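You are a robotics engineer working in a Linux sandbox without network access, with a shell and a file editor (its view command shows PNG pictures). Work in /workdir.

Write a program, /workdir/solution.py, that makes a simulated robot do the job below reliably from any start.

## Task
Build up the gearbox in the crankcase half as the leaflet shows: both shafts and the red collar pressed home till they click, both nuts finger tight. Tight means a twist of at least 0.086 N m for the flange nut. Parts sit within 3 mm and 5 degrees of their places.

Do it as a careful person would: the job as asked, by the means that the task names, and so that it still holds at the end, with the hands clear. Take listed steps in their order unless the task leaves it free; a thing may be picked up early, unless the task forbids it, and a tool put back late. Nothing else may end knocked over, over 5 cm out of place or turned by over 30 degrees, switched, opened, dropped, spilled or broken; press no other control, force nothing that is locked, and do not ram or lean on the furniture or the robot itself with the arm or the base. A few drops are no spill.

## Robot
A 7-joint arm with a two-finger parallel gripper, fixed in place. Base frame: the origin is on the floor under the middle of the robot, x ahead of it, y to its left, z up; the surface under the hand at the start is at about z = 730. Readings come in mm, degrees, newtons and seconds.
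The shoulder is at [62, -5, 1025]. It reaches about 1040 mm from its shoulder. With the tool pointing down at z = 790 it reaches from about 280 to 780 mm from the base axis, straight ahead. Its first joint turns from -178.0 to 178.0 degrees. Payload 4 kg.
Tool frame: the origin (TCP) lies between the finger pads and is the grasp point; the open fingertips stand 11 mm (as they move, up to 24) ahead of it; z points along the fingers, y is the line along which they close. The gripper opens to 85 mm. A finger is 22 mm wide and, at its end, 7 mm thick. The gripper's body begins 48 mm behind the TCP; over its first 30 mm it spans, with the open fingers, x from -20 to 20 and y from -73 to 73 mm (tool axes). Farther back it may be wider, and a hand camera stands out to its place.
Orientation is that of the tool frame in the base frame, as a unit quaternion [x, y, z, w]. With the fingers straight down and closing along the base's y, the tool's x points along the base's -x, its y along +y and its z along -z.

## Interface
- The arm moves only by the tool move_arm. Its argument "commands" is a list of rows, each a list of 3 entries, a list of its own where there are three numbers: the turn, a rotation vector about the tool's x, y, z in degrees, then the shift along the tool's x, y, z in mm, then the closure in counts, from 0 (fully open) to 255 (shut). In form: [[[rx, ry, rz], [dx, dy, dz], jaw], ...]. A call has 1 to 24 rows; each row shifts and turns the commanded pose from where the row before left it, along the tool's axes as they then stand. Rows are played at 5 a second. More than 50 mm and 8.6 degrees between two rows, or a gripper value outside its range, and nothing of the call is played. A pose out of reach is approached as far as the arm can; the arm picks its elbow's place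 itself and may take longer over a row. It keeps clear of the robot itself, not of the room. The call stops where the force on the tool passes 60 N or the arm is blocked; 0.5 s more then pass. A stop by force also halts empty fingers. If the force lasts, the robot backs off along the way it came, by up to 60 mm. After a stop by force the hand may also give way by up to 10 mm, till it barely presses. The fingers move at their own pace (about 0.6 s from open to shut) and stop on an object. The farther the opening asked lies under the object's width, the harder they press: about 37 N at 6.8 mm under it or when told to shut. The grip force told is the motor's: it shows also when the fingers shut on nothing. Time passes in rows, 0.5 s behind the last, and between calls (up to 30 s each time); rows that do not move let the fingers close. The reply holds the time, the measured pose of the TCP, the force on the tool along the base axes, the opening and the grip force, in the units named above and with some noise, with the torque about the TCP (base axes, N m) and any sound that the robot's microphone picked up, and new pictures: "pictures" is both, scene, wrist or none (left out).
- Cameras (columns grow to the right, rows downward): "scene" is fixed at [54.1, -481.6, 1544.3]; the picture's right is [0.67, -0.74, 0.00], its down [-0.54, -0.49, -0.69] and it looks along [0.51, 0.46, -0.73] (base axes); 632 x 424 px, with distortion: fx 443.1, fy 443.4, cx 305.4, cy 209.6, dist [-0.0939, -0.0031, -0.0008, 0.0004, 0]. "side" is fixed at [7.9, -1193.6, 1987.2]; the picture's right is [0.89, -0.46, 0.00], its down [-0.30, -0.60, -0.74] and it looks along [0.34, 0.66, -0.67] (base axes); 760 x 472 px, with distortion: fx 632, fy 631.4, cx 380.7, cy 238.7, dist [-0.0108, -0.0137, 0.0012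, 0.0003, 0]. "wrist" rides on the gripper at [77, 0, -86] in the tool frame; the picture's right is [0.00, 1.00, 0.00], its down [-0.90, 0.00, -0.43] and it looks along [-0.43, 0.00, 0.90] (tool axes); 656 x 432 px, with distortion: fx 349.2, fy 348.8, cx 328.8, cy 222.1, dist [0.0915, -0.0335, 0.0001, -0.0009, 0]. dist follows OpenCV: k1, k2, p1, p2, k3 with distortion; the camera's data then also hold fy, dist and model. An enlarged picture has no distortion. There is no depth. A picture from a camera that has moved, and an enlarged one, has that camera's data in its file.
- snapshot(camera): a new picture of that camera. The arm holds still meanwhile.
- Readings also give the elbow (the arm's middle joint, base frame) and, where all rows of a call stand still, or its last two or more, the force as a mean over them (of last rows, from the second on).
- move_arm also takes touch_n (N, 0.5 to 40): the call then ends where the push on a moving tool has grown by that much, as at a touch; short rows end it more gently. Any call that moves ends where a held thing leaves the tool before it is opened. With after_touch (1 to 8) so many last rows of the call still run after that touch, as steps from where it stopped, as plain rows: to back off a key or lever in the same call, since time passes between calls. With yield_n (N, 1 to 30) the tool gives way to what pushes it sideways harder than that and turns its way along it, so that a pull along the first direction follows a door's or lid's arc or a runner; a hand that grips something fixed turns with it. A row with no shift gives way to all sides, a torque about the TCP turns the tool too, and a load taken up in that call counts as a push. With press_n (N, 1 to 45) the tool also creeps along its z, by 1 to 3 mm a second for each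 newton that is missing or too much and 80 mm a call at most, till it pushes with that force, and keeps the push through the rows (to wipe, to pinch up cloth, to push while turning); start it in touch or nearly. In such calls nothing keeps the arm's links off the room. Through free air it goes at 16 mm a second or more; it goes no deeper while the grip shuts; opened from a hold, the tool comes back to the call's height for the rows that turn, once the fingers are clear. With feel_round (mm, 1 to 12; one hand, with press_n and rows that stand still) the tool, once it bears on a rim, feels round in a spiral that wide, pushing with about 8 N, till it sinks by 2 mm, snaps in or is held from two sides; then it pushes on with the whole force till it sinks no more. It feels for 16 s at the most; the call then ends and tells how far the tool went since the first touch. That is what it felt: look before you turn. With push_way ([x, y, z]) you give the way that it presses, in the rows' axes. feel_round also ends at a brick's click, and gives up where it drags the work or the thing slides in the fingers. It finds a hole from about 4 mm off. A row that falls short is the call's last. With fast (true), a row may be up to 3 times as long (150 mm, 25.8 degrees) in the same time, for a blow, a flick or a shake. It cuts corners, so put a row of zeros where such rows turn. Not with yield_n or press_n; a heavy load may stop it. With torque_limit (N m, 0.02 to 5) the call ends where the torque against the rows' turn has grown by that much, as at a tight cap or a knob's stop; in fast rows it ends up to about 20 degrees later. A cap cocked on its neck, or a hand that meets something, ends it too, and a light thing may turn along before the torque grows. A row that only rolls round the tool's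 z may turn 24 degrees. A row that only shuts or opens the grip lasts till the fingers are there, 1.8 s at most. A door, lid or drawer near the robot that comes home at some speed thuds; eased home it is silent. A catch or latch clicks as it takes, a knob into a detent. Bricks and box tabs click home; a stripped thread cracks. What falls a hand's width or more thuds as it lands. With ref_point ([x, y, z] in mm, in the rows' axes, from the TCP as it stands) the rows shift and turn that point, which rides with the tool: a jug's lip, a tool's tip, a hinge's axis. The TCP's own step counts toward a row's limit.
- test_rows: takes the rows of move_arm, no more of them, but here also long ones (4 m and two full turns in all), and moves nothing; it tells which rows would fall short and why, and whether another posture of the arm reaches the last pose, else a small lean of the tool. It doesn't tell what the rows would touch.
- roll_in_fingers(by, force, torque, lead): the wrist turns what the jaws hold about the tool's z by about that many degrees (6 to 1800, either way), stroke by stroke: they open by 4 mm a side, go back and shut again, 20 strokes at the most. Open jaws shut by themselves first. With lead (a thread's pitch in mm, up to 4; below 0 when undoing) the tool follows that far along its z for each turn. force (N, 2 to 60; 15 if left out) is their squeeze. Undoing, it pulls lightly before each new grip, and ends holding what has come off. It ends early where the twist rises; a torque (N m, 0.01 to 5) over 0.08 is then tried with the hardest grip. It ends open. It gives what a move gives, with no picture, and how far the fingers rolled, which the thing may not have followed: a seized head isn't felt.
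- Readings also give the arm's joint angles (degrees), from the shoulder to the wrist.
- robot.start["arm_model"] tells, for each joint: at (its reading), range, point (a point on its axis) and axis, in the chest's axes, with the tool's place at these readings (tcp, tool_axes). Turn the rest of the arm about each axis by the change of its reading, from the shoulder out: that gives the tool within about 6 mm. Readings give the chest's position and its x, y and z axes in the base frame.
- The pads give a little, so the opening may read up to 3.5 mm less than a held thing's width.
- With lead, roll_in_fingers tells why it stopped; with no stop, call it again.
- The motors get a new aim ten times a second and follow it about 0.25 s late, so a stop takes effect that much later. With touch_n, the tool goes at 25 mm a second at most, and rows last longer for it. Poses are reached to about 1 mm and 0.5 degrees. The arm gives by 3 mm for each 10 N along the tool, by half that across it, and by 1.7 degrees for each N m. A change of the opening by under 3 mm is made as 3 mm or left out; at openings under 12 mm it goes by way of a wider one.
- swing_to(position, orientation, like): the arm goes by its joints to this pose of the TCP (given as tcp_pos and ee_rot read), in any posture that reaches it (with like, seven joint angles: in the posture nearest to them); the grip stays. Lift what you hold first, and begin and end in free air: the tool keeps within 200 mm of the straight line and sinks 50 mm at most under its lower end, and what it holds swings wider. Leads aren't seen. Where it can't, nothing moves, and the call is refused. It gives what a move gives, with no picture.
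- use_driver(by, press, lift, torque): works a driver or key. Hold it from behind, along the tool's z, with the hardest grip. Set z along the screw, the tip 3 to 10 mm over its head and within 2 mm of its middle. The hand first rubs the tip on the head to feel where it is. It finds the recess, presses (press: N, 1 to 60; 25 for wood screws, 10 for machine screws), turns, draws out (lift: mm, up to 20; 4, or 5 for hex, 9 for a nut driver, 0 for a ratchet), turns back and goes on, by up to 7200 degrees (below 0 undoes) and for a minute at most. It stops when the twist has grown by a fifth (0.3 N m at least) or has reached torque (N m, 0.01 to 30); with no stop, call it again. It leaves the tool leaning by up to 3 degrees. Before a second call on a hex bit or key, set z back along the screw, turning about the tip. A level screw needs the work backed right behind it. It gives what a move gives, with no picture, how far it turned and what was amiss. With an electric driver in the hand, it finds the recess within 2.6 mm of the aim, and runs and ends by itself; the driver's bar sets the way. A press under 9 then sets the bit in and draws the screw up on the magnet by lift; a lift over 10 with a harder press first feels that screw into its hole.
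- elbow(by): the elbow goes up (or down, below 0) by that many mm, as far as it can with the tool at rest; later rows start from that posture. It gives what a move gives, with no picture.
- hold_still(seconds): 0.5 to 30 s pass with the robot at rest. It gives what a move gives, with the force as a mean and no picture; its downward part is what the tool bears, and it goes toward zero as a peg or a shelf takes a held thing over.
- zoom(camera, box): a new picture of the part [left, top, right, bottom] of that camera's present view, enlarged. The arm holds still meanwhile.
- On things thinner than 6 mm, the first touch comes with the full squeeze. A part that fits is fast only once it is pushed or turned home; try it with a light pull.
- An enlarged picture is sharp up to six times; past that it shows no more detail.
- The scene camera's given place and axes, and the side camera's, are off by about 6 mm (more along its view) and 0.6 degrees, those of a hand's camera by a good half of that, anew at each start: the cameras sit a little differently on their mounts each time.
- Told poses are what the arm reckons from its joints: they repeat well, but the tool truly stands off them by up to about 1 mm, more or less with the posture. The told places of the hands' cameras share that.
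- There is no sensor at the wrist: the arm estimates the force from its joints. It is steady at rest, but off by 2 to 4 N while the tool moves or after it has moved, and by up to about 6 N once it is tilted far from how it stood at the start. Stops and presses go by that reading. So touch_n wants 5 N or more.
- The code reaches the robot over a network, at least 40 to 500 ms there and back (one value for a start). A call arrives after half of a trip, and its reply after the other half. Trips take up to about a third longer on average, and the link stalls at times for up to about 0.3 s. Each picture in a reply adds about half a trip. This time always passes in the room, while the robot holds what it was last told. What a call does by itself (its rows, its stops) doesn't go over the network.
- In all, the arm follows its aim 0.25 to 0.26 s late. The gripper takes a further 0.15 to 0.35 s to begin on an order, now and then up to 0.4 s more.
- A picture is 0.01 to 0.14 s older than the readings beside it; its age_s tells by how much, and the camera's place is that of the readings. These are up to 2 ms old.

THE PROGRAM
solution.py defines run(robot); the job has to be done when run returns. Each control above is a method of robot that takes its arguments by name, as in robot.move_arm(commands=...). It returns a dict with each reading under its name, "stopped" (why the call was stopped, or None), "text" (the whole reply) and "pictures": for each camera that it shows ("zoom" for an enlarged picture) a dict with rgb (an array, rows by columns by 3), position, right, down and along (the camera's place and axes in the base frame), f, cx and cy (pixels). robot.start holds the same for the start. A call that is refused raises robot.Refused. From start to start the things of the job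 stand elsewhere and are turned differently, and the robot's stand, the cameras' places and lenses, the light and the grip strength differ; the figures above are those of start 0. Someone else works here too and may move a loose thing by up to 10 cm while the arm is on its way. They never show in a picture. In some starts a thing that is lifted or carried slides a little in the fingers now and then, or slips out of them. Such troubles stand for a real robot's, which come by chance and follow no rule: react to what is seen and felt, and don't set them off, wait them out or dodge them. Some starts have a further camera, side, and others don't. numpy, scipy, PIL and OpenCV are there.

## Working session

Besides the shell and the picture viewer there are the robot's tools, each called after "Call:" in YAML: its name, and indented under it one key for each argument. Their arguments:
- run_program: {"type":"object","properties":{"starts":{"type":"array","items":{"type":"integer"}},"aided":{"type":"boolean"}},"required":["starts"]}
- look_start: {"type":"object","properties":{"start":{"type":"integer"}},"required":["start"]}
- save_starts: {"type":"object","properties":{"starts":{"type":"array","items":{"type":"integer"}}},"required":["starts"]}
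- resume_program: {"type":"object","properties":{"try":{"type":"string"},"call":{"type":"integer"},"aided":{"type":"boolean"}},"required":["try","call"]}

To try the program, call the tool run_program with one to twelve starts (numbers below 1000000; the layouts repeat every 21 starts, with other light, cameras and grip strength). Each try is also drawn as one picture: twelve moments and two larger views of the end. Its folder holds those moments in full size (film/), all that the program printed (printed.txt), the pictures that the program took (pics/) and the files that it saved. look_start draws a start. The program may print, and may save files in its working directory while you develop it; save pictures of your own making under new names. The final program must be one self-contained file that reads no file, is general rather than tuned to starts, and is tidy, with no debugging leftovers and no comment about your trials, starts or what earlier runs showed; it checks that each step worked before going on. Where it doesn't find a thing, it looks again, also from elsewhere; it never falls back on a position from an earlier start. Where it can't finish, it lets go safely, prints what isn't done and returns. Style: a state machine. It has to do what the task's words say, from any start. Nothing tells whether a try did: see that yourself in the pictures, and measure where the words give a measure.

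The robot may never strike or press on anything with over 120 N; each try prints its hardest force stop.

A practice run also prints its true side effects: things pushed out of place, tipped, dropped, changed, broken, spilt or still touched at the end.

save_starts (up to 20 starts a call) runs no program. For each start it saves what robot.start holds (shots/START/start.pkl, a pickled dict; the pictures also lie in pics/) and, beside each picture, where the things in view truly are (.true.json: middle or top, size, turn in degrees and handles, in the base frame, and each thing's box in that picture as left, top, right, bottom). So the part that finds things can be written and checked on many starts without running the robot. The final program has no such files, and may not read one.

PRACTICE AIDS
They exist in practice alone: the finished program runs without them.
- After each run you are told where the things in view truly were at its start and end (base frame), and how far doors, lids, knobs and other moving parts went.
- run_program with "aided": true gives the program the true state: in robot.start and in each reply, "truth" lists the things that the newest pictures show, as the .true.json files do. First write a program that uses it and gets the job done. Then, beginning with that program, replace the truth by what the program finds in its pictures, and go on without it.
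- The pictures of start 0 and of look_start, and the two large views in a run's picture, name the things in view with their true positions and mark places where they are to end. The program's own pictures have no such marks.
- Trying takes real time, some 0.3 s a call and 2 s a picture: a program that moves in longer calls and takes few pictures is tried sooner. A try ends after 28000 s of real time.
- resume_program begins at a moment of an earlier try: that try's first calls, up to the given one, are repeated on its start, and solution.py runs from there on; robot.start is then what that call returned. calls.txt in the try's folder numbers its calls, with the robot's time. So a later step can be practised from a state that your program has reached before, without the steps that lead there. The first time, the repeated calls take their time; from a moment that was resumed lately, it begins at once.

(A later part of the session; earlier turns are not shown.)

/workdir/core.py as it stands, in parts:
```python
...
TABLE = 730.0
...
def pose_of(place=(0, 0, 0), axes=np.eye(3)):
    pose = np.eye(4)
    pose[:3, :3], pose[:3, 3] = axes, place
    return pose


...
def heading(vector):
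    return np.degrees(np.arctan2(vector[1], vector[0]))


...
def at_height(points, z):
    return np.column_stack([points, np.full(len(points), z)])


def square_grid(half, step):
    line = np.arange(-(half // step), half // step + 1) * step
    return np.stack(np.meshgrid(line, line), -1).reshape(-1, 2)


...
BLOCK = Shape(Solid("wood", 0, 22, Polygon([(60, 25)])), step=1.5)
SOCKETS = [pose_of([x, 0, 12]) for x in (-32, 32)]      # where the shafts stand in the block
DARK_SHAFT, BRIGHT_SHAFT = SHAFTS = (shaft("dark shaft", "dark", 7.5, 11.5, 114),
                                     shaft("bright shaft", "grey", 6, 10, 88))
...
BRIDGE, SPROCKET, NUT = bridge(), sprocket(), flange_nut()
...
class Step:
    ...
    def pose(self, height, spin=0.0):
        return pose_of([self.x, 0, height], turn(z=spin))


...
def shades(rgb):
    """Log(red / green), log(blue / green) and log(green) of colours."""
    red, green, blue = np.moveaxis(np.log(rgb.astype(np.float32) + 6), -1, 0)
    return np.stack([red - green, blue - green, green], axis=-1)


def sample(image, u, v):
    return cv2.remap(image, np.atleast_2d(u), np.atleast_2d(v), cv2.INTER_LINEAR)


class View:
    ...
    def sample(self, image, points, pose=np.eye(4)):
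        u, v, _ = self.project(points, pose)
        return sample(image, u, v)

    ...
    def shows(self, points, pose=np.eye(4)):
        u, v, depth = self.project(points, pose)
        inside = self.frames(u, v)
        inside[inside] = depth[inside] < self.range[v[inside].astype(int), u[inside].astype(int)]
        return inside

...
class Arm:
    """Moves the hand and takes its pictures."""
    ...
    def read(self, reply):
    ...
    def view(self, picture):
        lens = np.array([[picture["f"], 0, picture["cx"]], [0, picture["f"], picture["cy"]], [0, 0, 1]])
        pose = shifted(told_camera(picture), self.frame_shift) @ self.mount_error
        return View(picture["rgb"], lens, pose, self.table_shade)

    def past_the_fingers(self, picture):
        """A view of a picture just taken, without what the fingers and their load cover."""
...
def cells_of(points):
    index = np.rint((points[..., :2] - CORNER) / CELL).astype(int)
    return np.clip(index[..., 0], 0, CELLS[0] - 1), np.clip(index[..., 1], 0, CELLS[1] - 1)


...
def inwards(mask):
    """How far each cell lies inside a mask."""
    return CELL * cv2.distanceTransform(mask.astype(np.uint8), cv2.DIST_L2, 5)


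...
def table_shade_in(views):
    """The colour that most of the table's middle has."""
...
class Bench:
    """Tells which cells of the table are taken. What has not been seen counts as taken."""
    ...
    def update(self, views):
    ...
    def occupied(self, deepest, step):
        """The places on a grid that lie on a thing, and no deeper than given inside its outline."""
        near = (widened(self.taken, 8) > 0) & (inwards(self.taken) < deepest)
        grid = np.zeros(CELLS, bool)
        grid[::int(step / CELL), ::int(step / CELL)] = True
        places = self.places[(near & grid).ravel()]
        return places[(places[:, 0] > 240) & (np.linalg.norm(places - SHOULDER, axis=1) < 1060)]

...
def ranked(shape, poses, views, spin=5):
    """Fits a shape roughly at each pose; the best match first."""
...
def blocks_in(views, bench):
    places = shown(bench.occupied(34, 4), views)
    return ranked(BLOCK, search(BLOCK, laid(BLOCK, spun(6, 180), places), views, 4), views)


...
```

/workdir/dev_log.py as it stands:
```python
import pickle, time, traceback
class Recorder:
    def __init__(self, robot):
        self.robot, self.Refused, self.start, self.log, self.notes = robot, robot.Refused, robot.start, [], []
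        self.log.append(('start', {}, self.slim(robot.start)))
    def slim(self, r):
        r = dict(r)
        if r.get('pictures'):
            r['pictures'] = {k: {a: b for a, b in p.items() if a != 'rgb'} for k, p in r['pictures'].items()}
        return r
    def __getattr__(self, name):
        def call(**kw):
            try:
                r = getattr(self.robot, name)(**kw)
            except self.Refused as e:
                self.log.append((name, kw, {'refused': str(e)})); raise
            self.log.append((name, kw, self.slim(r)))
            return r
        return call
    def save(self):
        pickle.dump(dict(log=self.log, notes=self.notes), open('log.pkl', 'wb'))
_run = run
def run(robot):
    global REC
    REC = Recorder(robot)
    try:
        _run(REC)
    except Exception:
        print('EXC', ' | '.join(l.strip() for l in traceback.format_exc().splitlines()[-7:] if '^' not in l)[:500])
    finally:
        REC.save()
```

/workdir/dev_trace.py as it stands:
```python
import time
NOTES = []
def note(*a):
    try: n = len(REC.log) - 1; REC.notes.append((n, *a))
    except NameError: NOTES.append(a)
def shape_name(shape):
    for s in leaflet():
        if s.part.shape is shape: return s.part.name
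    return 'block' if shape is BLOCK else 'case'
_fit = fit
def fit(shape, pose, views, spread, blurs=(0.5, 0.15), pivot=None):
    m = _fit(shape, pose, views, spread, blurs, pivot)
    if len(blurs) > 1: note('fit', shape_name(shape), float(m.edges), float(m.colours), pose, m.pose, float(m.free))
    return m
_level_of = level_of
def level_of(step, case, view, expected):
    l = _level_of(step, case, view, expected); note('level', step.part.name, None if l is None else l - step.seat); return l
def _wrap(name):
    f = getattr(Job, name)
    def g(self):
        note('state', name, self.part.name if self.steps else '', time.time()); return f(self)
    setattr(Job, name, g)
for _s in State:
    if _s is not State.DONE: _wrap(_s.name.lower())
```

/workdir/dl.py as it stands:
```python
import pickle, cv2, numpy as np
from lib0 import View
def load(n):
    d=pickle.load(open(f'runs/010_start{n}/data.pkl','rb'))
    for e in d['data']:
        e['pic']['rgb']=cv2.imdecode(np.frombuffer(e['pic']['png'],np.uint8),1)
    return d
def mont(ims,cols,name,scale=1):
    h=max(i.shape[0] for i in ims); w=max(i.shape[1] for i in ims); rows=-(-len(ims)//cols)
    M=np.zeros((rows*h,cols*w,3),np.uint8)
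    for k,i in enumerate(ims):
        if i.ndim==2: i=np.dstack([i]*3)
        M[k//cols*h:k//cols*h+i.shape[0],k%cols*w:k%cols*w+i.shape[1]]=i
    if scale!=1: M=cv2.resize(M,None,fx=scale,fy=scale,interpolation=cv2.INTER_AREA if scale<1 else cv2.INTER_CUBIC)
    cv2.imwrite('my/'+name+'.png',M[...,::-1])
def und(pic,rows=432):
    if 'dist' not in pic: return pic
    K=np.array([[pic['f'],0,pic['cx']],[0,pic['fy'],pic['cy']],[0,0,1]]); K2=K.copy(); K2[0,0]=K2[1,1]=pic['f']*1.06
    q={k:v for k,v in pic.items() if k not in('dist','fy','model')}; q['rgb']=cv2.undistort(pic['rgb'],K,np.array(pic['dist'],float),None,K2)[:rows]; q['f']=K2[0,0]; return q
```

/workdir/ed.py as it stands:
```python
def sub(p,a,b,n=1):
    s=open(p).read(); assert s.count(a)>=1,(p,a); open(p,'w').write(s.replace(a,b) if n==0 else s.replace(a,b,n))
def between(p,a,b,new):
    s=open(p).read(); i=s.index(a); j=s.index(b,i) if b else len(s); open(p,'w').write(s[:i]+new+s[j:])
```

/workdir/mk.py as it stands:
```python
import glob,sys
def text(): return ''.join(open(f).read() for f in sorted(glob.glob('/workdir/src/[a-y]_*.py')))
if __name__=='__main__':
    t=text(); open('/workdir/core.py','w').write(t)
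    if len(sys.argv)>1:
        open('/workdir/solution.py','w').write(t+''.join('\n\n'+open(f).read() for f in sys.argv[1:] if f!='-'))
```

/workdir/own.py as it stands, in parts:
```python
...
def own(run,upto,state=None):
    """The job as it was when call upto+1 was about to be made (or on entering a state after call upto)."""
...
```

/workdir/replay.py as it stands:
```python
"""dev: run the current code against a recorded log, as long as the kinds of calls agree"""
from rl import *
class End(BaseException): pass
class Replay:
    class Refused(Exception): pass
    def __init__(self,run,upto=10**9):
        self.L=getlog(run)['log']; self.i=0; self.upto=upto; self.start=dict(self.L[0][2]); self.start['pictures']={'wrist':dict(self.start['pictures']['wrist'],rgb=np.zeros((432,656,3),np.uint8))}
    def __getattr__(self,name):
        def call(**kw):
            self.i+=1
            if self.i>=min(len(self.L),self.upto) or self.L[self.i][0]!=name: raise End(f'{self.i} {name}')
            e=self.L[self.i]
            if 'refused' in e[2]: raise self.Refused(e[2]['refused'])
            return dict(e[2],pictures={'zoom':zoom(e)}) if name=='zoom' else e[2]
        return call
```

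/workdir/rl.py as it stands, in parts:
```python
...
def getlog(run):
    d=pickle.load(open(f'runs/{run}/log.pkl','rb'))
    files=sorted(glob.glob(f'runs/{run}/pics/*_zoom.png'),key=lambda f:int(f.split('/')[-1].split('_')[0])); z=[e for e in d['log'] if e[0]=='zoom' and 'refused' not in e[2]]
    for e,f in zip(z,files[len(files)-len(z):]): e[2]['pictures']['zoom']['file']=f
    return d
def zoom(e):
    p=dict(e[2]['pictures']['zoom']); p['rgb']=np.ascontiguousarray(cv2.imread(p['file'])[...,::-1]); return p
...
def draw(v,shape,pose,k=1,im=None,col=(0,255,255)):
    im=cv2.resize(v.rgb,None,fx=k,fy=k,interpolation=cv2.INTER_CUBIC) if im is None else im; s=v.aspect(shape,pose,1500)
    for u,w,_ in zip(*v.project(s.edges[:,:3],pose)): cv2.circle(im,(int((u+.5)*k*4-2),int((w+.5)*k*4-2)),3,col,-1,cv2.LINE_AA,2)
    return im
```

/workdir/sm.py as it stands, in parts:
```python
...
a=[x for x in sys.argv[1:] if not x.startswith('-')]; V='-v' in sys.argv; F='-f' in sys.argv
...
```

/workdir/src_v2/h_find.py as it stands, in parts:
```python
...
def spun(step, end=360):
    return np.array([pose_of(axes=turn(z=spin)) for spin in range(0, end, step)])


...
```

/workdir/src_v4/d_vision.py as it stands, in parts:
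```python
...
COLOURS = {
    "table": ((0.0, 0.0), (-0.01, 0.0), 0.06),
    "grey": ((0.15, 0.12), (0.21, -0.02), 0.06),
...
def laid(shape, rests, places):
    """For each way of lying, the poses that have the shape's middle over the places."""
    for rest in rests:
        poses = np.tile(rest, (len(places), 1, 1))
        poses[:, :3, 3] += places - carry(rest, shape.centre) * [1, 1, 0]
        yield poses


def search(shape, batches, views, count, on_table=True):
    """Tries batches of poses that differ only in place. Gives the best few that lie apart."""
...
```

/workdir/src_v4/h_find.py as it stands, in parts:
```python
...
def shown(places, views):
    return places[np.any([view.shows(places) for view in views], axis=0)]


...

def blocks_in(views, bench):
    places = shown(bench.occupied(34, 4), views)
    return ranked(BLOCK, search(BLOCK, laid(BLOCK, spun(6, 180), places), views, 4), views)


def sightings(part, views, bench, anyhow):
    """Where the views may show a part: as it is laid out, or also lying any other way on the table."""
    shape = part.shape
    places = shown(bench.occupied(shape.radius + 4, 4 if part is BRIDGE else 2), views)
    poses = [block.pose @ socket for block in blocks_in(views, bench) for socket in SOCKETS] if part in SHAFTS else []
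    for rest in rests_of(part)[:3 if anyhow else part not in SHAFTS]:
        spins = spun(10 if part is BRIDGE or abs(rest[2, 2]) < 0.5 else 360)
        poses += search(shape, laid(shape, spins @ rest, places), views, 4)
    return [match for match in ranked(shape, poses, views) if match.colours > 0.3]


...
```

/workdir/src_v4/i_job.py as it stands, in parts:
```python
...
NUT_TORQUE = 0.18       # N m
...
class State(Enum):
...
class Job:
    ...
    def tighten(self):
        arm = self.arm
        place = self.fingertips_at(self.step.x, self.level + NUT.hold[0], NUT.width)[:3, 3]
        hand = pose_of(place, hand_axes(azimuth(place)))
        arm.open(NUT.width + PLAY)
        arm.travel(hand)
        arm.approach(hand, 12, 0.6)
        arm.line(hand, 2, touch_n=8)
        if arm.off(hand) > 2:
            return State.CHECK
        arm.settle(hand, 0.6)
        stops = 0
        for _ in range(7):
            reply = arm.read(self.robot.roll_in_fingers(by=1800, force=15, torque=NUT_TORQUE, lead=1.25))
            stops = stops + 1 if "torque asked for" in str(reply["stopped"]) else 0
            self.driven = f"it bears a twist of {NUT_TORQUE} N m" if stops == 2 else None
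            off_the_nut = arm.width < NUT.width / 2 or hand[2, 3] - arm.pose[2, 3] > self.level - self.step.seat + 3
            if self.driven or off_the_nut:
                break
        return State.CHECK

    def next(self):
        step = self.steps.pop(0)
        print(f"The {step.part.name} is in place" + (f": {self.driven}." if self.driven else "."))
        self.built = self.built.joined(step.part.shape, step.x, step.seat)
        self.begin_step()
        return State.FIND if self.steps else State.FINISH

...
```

View /workdir/my/a.png

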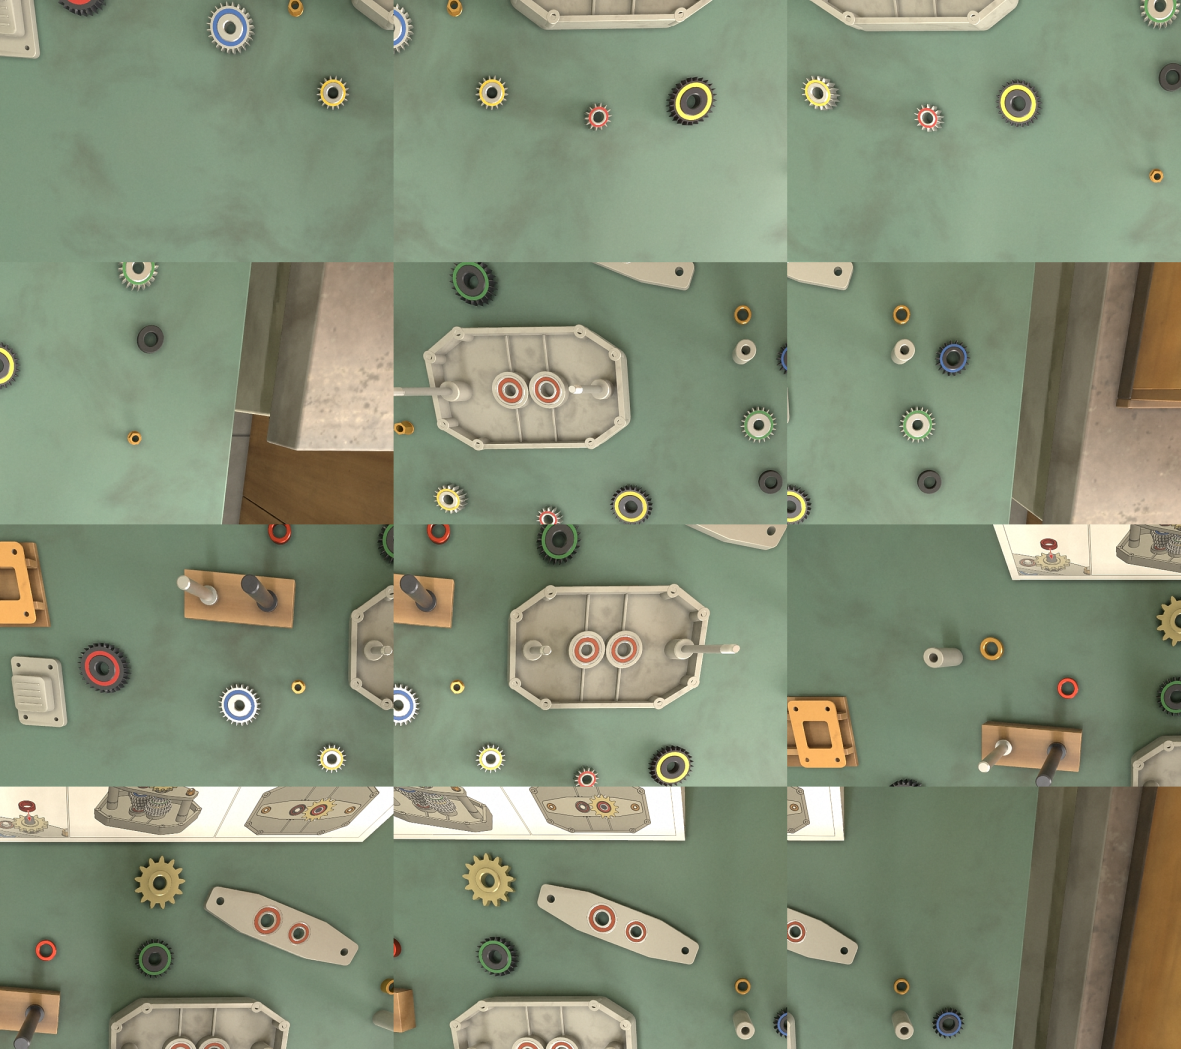

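View /workdir/my/c.png

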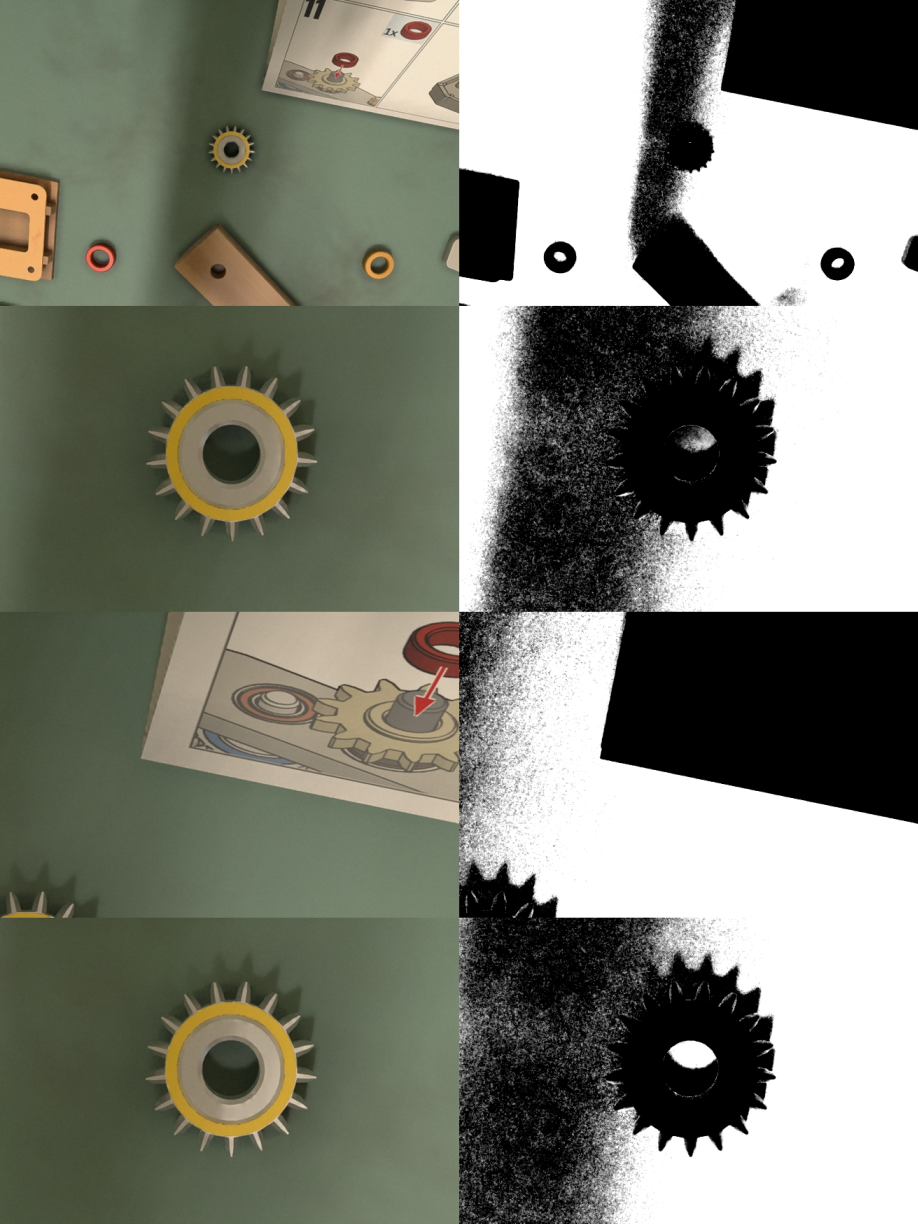

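```bash
cd /workdir && cat > t60.py <<'EOF'
from rl import *
from own import own
run='023_start45'
j=own(run,29,'find'); a=j.arm
B=blocks_in(j.views,j.bench)
ims=[]
for k in (6,8,7,9):
    v=j.views[k]; im=draw(v,BLOCK,B[0].pose); im=draw(v,BLOCK,B[1].pose,im=im,col=(255,0,255)); ims.append(im)
j=own(run,95,'find'); a=j.arm
B=blocks_in(j.views,j.bench)
for m in B: print('block',m.pose[:3,3],round(heading(m.pose[:3,0])),round(m.edges,2),round(m.colours,2),round(m.free,2))
for m in ranked(DARK_SHAFT.shape,[b.pose@s for b in B for s in SOCKETS],j.views): print('shaft',m.pose[:3,3],round(m.edges,2),round(m.colours,2),round(m.free,2))
for v in [v for v in j.views if v.shows(B[0].pose[None,:3,3])[0]][:4]:
    ims.append(draw(v,BLOCK,B[0].pose))
mont(ims,2,'a',0.9)
run='023_start51'
j=own(run,148,'find'); a=j.arm; L=getlog(run)['log']
v=a.view(zoom(L[151])); s=shades(cv2.GaussianBlur(v.rgb,(0,0),3))-a.table_shade
print(s[60,::40].round(2).T)
EOF
(ulimit -v 3000000; python3 t60.py | grep -v "in place"); python3 sm.py 023_start45 95 147 -f -a | cut -c1-1200
```

```text
end state
block [672.71 233.42 730.  ] 85 1.48 0.83 0.59
block [675.84 267.46 730.  ] 85 1.43 0.77 0.61
block [692.6  247.52 730.  ] 107 0.51 0.63 0.79
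block [707.88 557.24 730.  ] 179 0.56 0.55 0.58
shaft [667.45 200.97 742.  ] 0.72 0.39 0.5
shaft [678.77 272.5  742.  ] 1.21 0.23 0.0
shaft [703.09 220.87 742.  ] 0.71 0.0 0.56
shaft [675.07 299.18 742.  ] 0.34 0.09 0.5
shaft [736.15 559.14 742.  ] 0.44 0.0 0.25
shaft [673.54 232.21 742.  ] 0.36 0.22 0.0
shaft [671.79 559.02 742.  ] 0.34 0.0 0.0
[[ 0.02  0.    0.02  0.02  0.01 -0.   -0.02 -0.    0.    0.   -0.   -0.   -0.01  0.   -0.01 -0.01 -0.01]
 [-0.03 -0.05 -0.07 -0.12 -0.13 -0.11 -0.14 -0.11 -0.13 -0.11 -0.08 -0.06 -0.06 -0.04 -0.04 -0.03 -0.02]
 [-0.13 -0.22 -0.35 -0.45 -0.45 -0.42 -0.41 -0.42 -0.49 -0.49 -0.39 -0.29 -0.26 -0.24 -0.21 -0.15 -0.09]]
dark shaft t185: FIND_CASE@95 FIND@95 (dark shaft 0.70 0.97 0.3 d1.1) (dark shaft 0.66 0.92 0.4 d0.6) (dark shaft 0.73 0.97 0.3 d0.1) (dark shaft 0.68 0.94 0.3 d0.5) (dark shaft 0.72 0.96 0.3 d0.2) (dark shaft 0.68 0.97 0.3 d1.2) RUMMAGE@107 (dark shaft 0.59 0.71 0.4 d1.8) (dark shaft 0.65 0.68 0.3 d5.0) (dark shaft 0.55 0.68 0.3 d5.5) (dark shaft 0.59 0.70 0.4 d5.4) (dark shaft 0.62 0.61 0.4 d3.7) (dark shaft 0.62 0.58 0.4 d2.4) (dark shaft 0.53 0.75 0.4 d0.8) (dark shaft 0.47 0.77 0.0 d3.0) (dark shaft 0.59 0.82 0.3 d3.3) (dark shaft 0.48 0.81 0.0 d5.3) (dark shaft 0.53 0.99 0.1 d7.3) (dark shaft 0.44 0.95 0.3 d4.0) (dark shaft 0.39 0.98 0.1 d3.3) (dark shaft 0.45 0.94 0.2 d7.1) (dark shaft 0.46 0.92 0.3 d8.1) (dark shaft 0.40 0.97 0.1 d2.0) (dark shaft 0.43 0.97 0.3 d5.2) (dark shaft 0.43 0.94 0.3 d2.6) (dark shaft 0.50 0.95 0.1 d5.5) (dark shaft 0.42 0.94 0.2 d8.2) (dark shaft 0.54 0.93 0.1 d1.1) (dark shaft 0.41 0.97 0.2 d4.7) (dark shaft 0.46 1.00 0.0 d0.8) (dark shaft 0.55 0.99 0.0 d4.7) (dark shaft 0.41 0.99 0.0 d2.8) (dark shaft 0.42 1.00 0.0 d4.7) (dark shaft 0.38 0.99 0.0 d5.1) (dark shaft 0.57 0.95 0.1 d2.1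) (dark shaft 0.38 0.81 0.5 d1.8) (dark shaft 0.42 0.99 0.0 d1.1
```

View /workdir/my/a.png

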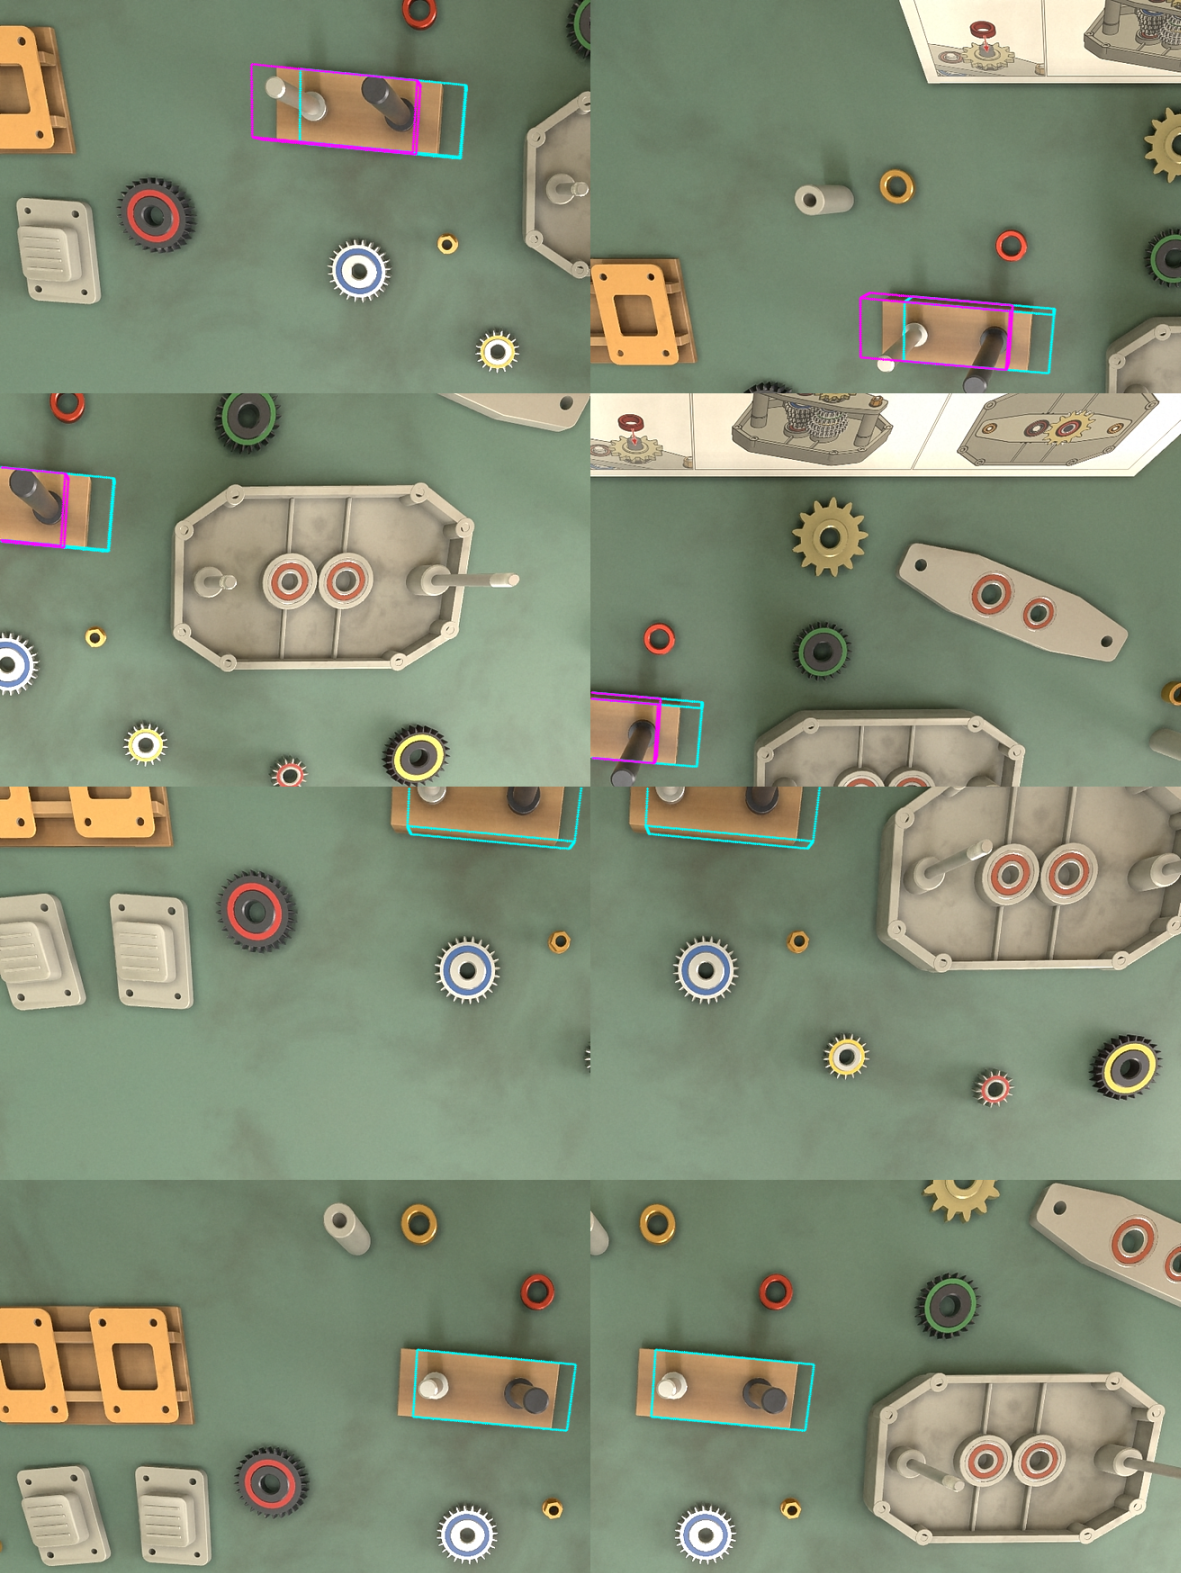

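```bash
cd /workdir && cat > t61.py <<'EOF'
from rl import *
import os,replay
from own import own
j=own('023_start45',29,'find'); print('depth at block middle',inwards(j.bench.taken)[cells_of(np.array([674,245.5]))])
runs=[r for r in sorted(os.listdir('runs')) if r[:3] in('020','021','022','023') and os.path.exists(f'runs/{r}/log.pkl')]
H=np.zeros((200,200)); rows=[]
for run in runs:
    r=replay.Replay(run); a=Arm(r); L=r.L; views=[]
    for i in range(1,20):
        if L[i][0]=='zoom': views.append(a.past_the_fingers(zoom(L[i])))
        else: a.read(L[i][2])
    sh=table_shade_in(views); S=[]
    pl=at_height(square_grid(330,3)+[560,50],TABLE); pl=pl[(pl[:,0]>330)&(pl[:,0]<850)]
    for v in views:
        s=shades(cv2.GaussianBlur(v.rgb,(0,0),2))-sh
        rough=cv2.GaussianBlur(np.hypot(cv2.Sobel(s[...,2],-1,1,0),cv2.Sobel(s[...,2],-1,0,1)),(0,0),4)
        ok=v.shows(pl); x=v.sample(s,pl[ok])[0]; q=v.sample(rough,pl[ok])[0]; S.append(x[(q<0.06)&(x[:,0]<0.11)])
    S=np.vstack(S); H+=np.histogram2d(S[:,1],S[:,0],200,[[-.3,.3],[-.3,.3]])[0]
    print(run,len(S),'r',np.quantile(S[:,0],[.002,.02,.98]),'b',np.quantile(S[:,1],[.002,.02,.98,.998]),'g',np.quantile(S[:,2],[.002,.02,.998]))
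im=np.uint8(255*np.log1p(H)/np.log1p(H.max())); im[100,::4]=255; im[::4,100]=255
for k in (33,67,133,167): im[k,::8]=200; im[::8,k]=200
mont([im],1,'a',3)
EOF
(ulimit -v 3000000; python3 t61.py | grep -v "in place")
```

```text
depth at block middle 26.393799
020_start20 89720 r [-0.04 -0.03  0.04] b [-0.08 -0.05  0.04  0.05] g [-0.37 -0.26  0.19]
020_start21 89752 r [-0.03 -0.02  0.04] b [-0.1  -0.05  0.02  0.03] g [-0.39 -0.26  0.21]
020_start22 93057 r [-0.03 -0.03  0.03] b [-0.08 -0.04  0.02  0.02] g [-0.45 -0.22  0.16]
020_start23 86264 r [-0.04 -0.03  0.03] b [-0.1  -0.05  0.02  0.02] g [-0.45 -0.32  0.19]
020_start24 86371 r [-0.03 -0.03  0.04] b [-0.1  -0.05  0.03  0.04] g [-0.48 -0.32  0.33]
020_start25 85762 r [-0.04 -0.03  0.04] b [-0.07 -0.05  0.04  0.06] g [-0.41 -0.3   0.23]
020_start26 89006 r [-0.04 -0.03  0.04] b [-0.06 -0.04  0.03  0.04] g [-0.39 -0.25  0.19]
020_start27 86829 r [-0.03 -0.03  0.04] b [-0.1  -0.06  0.02  0.02] g [-0.39 -0.25  0.23]
021_start28 89203 r [-0.03 -0.02  0.03] b [-0.06 -0.05  0.02  0.03] g [-0.34 -0.27  0.24]
021_start29 89990 r [-0.03 -0.03  0.03] b [-0.08 -0.04  0.02  0.02] g [-0.36 -0.25  0.17]
021_start30 79662 r [-0.04 -0.03  0.03] b [-0.07 -0.04  0.03  0.03] g [-0.47 -0.32  0.29]
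021_start31 90443 r [-0.03 -0.02  0.04] b [-0.09 -0.05  0.02  0.02] g [-0.37 -0.22  0.25]
021_start32 86895 r [-0.03 -0.03  0.03] b [-0.08 -0.04  0.01  0.02] g [-0.39 -0.2   0.21]
021_start33 85157 r [-0.03 -0.02  0.03] b [-0.08 -0.04  0.02  0.04] g [-0.41 -0.28  0.33]
021_start34 82071 r [-0.04 -0.03  0.03] b [-0.08 -0.04  0.02  0.03] g [-0.41 -0.28  0.21]
021_start35 85955 r [-0.03 -0.03  0.04] b [-0.05 -0.03  0.02  0.03] g [-0.34 -0.23  0.17]
022_start36 86656 r [-0.03 -0.02  0.03] b [-0.06 -0.05  0.02  0.03] g [-0.3  -0.21  0.31]
022_start37 86874 r [-0.03 -0.03  0.03] b [-0.06 -0.04  0.02  0.02] g [-0.29 -0.22  0.16]
022_start38 90207 r [-0.03 -0.02  0.04] b [-0.06 -0.04  0.02  0.03] g [-0.25 -0.18  0.17]
022_start39 85554 r [-0.03 -0.03  0.04] b [-0.09 -0.04  0.02  0.02] g [-0.38 -0.25  0.2 ]
022_start40 85317 r [-0.03 -0.03  0.03] b [-0.09 -0.04  0.02  0.02] g [-0.4  -0.25  0.19]
022_start41 89166 r [-0.03 -0.02  0.03] b [-0.09 -0.05  0.02  0.02] g [-0.41 -0.28  0.2 ]
022_start42 90834 r [-0.03 -0.02  0.04] b [-0.06 -0.04  0.02  0.02] g [-0.35 -0.21  0.16]
022_start43 93251 r [-0.03 -0.02  0.03] b [-0.08 -0.05  0.03  0.04] g [-0.38 -0.22  0.19]
023_start44 86154 r [-0.03 -0.03  0.03] b [-0.08 -0.05  0.02  0.02] g [-0.44 -0.34  0.19]
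023_start45 87620 r [-0.03 -0.02  0.03] b [-0.09 -0.05  0.02  0.03] g [-0.39 -0.25  0.26]
023_start46 85797 r [-0.04 -0.03  0.04] b [-0.06 -0.04  0.03  0.04] g [-0.33 -0.23  0.16]
023_start47 89409 r [-0.04 -0.03  0.04] b [-0.07 -0.04  0.02  0.02] g [-0.37 -0.24  0.22]
023_start48 85755 r [-0.03 -0.03  0.04] b [-0.1  -0.06  0.02  0.03] g [-0.49 -0.3   0.23]
023_start49 89363 r [-0.03 -0.02  0.03] b [-0.06 -0.04  0.02  0.02] g [-0.3  -0.21  0.14]
023_start50 89372 r [-0.03 -0.03  0.03] b [-0.1  -0.04  0.02  0.02] g [-0.4  -0.22  0.18]
023_start51 77705 r [-0.04 -0.03  0.03] b [-0.12 -0.09  0.02  0.02] g [-0.53 -0.43  0.19]
```

View /workdir/my/a.png

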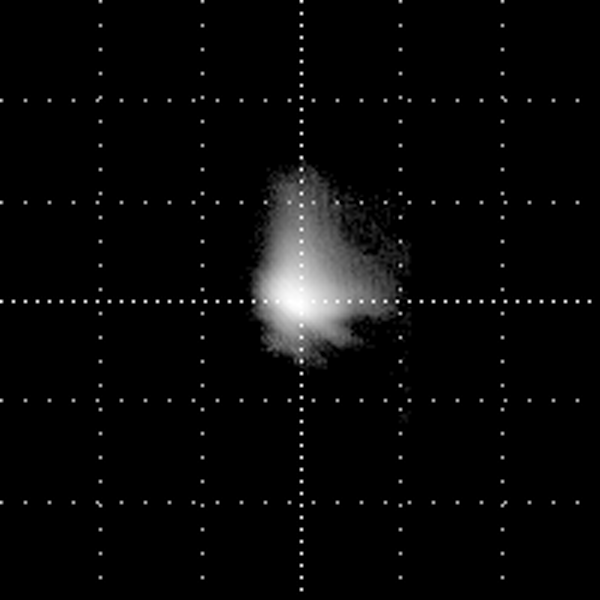

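```bash
cd /workdir && python3 - <<'EOF'
from ed import *
sub('src/d_vision.py','''"table": ((0.0, 0.0), (-0.01, 0.0), 0.06),''','''"table": ((0.0, 0.0), (0.0, -0.08), 0.06),''')
between('src/h_find.py','''def blocks_in''','''def sightings''','''def blocks_in(views, bench):
    poses = search(BLOCK, laid(BLOCK, spun(6, 180), shown(bench.occupied(40, 4), views)), views, 3)
    return ranked(BLOCK, [pose @ pose_of([shift, 0, 0]) for pose in poses for shift in range(-21, 22, 7)], views)[:3]


''')
sub('src/h_find.py','bench.occupied(shape.radius + 4, 4 if','bench.occupied(shape.radius + 4 + 10 * anyhow, 4 if')
between('src/i_job.py','''        stops = 0
''','''    def next''','''        tight = self.screw_down() and self.screw_down()
        self.driven = f"it bears a twist of {NUT_TORQUE} N m" if tight else None
        return State.CHECK

    def screw_down(self):
        """Rolls the nut on for a while. Tells whether it held against the torque, with the fingers still round it."""
        reply = self.arm.read(self.robot.roll_in_fingers(by=1800, force=15, torque=NUT_TORQUE, lead=1.25))
        return "torque asked for" in str(reply["stopped"]) and self.arm.width > NUT.width + 3.5

''')
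EOF
python3 mk.py; awk 'length>120' src/*.py; sed -n '/def tighten/,/def next/p' src/i_job.py
cat > t62.py <<'EOF'
# torque-stop widths and number of rolls; block finding in all runs
from rl import *
import os,replay
runs=[r for r in sorted(os.listdir('runs')) if r[:3] in('020','021','022','023') and os.path.exists(f'runs/{r}/log.pkl')][int(sys.argv[1])::2]
for run in runs:
    r=replay.Replay(run); a=Arm(r); L=r.L; views=[]
    rolls=''.join(('T%.0f '%e[2]['gripper_width'] if 'torque asked' in str(e[2]['stopped']) else '. ' if not e[2]['stopped'] else 'x ') for e in L if e[0]=='roll_in_fingers')
    for i in range(1,20):
        if L[i][0]=='zoom': views.append(a.past_the_fingers(zoom(L[i])))
        else: a.read(L[i][2])
    sh=table_shade_in(views)
    for v in views: v.table_shade=sh
    b=Bench(); b.update(views); t=time.time(); B=blocks_in(views,b); t=time.time()-t
    S=[sightings(p,views,b,False) for p in SHAFTS]
    print(run,rolls,'| block',' '.join('%.2f/%.2f'%(m.score,m.colours) for m in B),'t%.1f'%t,'| shafts',[' '.join('%.2f'%m.score for m in s[:2]) for s in S],flush=True)
EOF
(ulimit -v 3000000; export OMP_NUM_THREADS=1; python3 t62.py 0 > my/o1.txt & python3 t62.py 1 > my/o2.txt; wait; cat my/o1.txt my/o2.txt)
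```

```text
    def tighten(self):
        arm = self.arm
        place = self.fingertips_at(self.step.x, self.level + NUT.hold[0], NUT.width)[:3, 3]
        hand = pose_of(place, hand_axes(azimuth(place)))
        arm.open(NUT.width + PLAY)
        arm.travel(hand)
        arm.approach(hand, 12, 0.6)
        arm.line(hand, 2, touch_n=8)
        if arm.off(hand) > 2:
            return State.CHECK
        arm.settle(hand, 0.6)
        tight = self.screw_down() and self.screw_down()
        self.driven = f"it bears a twist of {NUT_TORQUE} N m" if tight else None
        return State.CHECK

    def screw_down(self):
        """Rolls the nut on for a while. Tells whether it held against the torque, with the fingers still round it."""
        reply = self.arm.read(self.robot.roll_in_fingers(by=1800, force=15, torque=NUT_TORQUE, lead=1.25))
        return "torque asked for" in str(reply["stopped"]) and self.arm.width > NUT.width + 3.5

    def next(self):
020_start20 . . T20 T20 . . T21 T20  | block 3.19/0.91 2.47/0.89 2.40/0.82 t2.0 | shafts ['2.77', '2.47 1.38']
020_start22 . . T21 T21 . . T23 T21  | block 2.98/0.85 2.55/0.79 2.43/0.83 t1.8 | shafts ['2.31 1.30', '2.41 1.33']
020_start24  | block 3.32/0.81 2.73/0.79 2.65/0.81 t2.2 | shafts ['2.55 1.21', '2.54 1.14']
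020_start26 . . T21 T21 . . T21 T20  | block 3.11/0.87 2.65/0.78 2.59/0.75 t1.8 | shafts ['2.27 1.33', '2.75 1.67']
021_start28 . . T21 T21 . . T21 T21  | block 2.97/0.79 2.62/0.83 2.34/0.79 t1.9 | shafts ['2.52', '2.60 1.13']
021_start30 . . T21 T21 . . T21 T21  | block 3.10/0.84 2.60/0.84 2.56/0.85 t2.3 | shafts ['2.37 1.75', '2.41']
021_start32 . . T20 T20 . . T21 T20  | block 2.78/0.83 2.25/0.81 2.15/0.77 t2.1 | shafts ['2.42 1.53', '2.23 1.05']
021_start34 . . T20 T21 . x x x x x x T22 T20  | block 3.12/0.86 2.77/0.83 2.76/0.79 t2.2 | shafts ['2.47 1.84', '2.31']
022_start36 . . T21 T21 . . T21 T21  | block 3.55/0.90 2.84/0.77 2.82/0.81 t2.2 | shafts ['2.31', '2.75 1.20']
022_start38 . . T20 T20 . . T21 T20  | block 2.90/0.85 2.55/0.86 2.47/0.82 t2.0 | shafts ['2.72 1.69', '2.20 1.49']
022_start40 . . T20 T21 . . T20 T21  | block 2.86/0.79 2.40/0.82 2.28/0.80 t2.2 | shafts ['2.30 1.41', '2.20 1.06']
022_start42 . . T21 T21 . . T21 T20  | block 3.20/0.87 2.66/0.85 2.56/0.83 t2.0 | shafts ['2.77 1.37', '2.55 1.43']
023_start44 . . T21 T20 . . T20 T20  | block 3.30/0.94 2.65/0.83 2.61/0.84 t2.2 | shafts ['2.80 1.52', '2.51']
023_start46 . . T21 T23 T20 . . T21 T20  | block 3.23/0.92 2.71/0.88 2.63/0.83 t2.6 | shafts ['2.71 1.48', '2.49']
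023_start48 . . T21 T20 . . T21 T21  | block 3.18/0.90 2.78/0.86 2.65/0.77 t2.2 | shafts ['2.74 1.47', '2.44']
023_start50 . . x T21 T20 . . x x T23 T20  | block 3.58/0.83 3.05/0.83 2.83/0.77 t0.9 | shafts ['2.33', '2.78']
020_start21 . . T20 T20 . . T20 T21  | block 3.15/0.88 2.58/0.82 2.53/0.84 t2.0 | shafts ['2.68 1.38', '2.41 1.45']
020_start23 . . T21 T21 . . T21 T21  | block 3.20/0.94 2.67/0.89 2.58/0.90 t2.7 | shafts ['2.69 1.55', '2.53 1.18']
020_start25 . . T20 T20 . . T20 T20  | block 3.01/0.88 2.55/0.85 2.54/0.82 t2.3 | shafts ['2.75', '2.54 1.42']
020_start27 . . T21 T20 . . T21 T21  | block 3.18/0.89 2.72/0.86 2.66/0.81 t2.3 | shafts ['2.74', '2.38']
021_start29  | block 3.17/0.83 2.99/0.87 2.89/0.83 t1.6 | shafts ['2.31 1.45', '2.70']
021_start31 . . T21 T21 . . T21 T21  | block 3.33/0.88 2.74/0.86 2.67/0.80 t2.1 | shafts ['2.69 1.46', '2.36 1.34']
021_start33 . . T20 T21 . . T21 T21  | block 3.21/0.91 2.74/0.89 2.61/0.85 t2.4 | shafts ['2.72 1.36', '2.53 1.32']
021_start35 . . T20 T20 . . T20 T20  | block 3.17/0.79 2.81/0.79 2.56/0.74 t2.2 | shafts ['2.48 1.44', '2.51 1.31']
022_start37 . . T21 T21 . . T23 T21  | block 3.86/0.92 3.04/0.85 2.90/0.79 t2.4 | shafts ['2.48 1.13', '2.32 0.95']
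022_start39 . . T20 T21 . . T20 T20  | block 3.41/0.91 2.68/0.80 2.68/0.78 t2.6 | shafts ['2.51', '2.40']
022_start41 . . T21 T21 . . T20 T21  | block 3.07/0.89 2.39/0.82 2.38/0.86 t1.9 | shafts ['2.81 1.49', '2.20 1.48']
022_start43 . . T23 T21 . . T21 T21  | block 3.11/0.84 2.57/0.78 2.41/0.67 t1.9 | shafts ['2.35 1.28', '2.54 1.36']
023_start45 . . T21 T21 . . T20 T21  | block 3.32/0.83 2.74/0.77 2.66/0.80 t2.0 | shafts ['2.64', '2.73 1.24']
023_start47 . . T21 T21 . . T21 T21  | block 3.24/0.91 2.69/0.89 2.59/0.77 t1.9 | shafts ['2.29 1.20', '2.73 1.56']
023_start49 . . T21 T21 . . x T23 T20  | block 3.17/0.84 2.63/0.84 2.48/0.82 t2.1 | shafts ['2.54', '2.69 0.97']
023_start51 . . T20 T20 . . T20 T20  | block 3.23/0.91 2.61/0.88 2.47/0.81 t1.3 | shafts ['2.45 1.65', '2.64']
```

```bash
cd /workdir && python3 mk.py dev_trace.py dev_log.py && python3 -c "import solution" && rm -rf src_v5 && cp -r src src_v5
```

```text
(no output)
```

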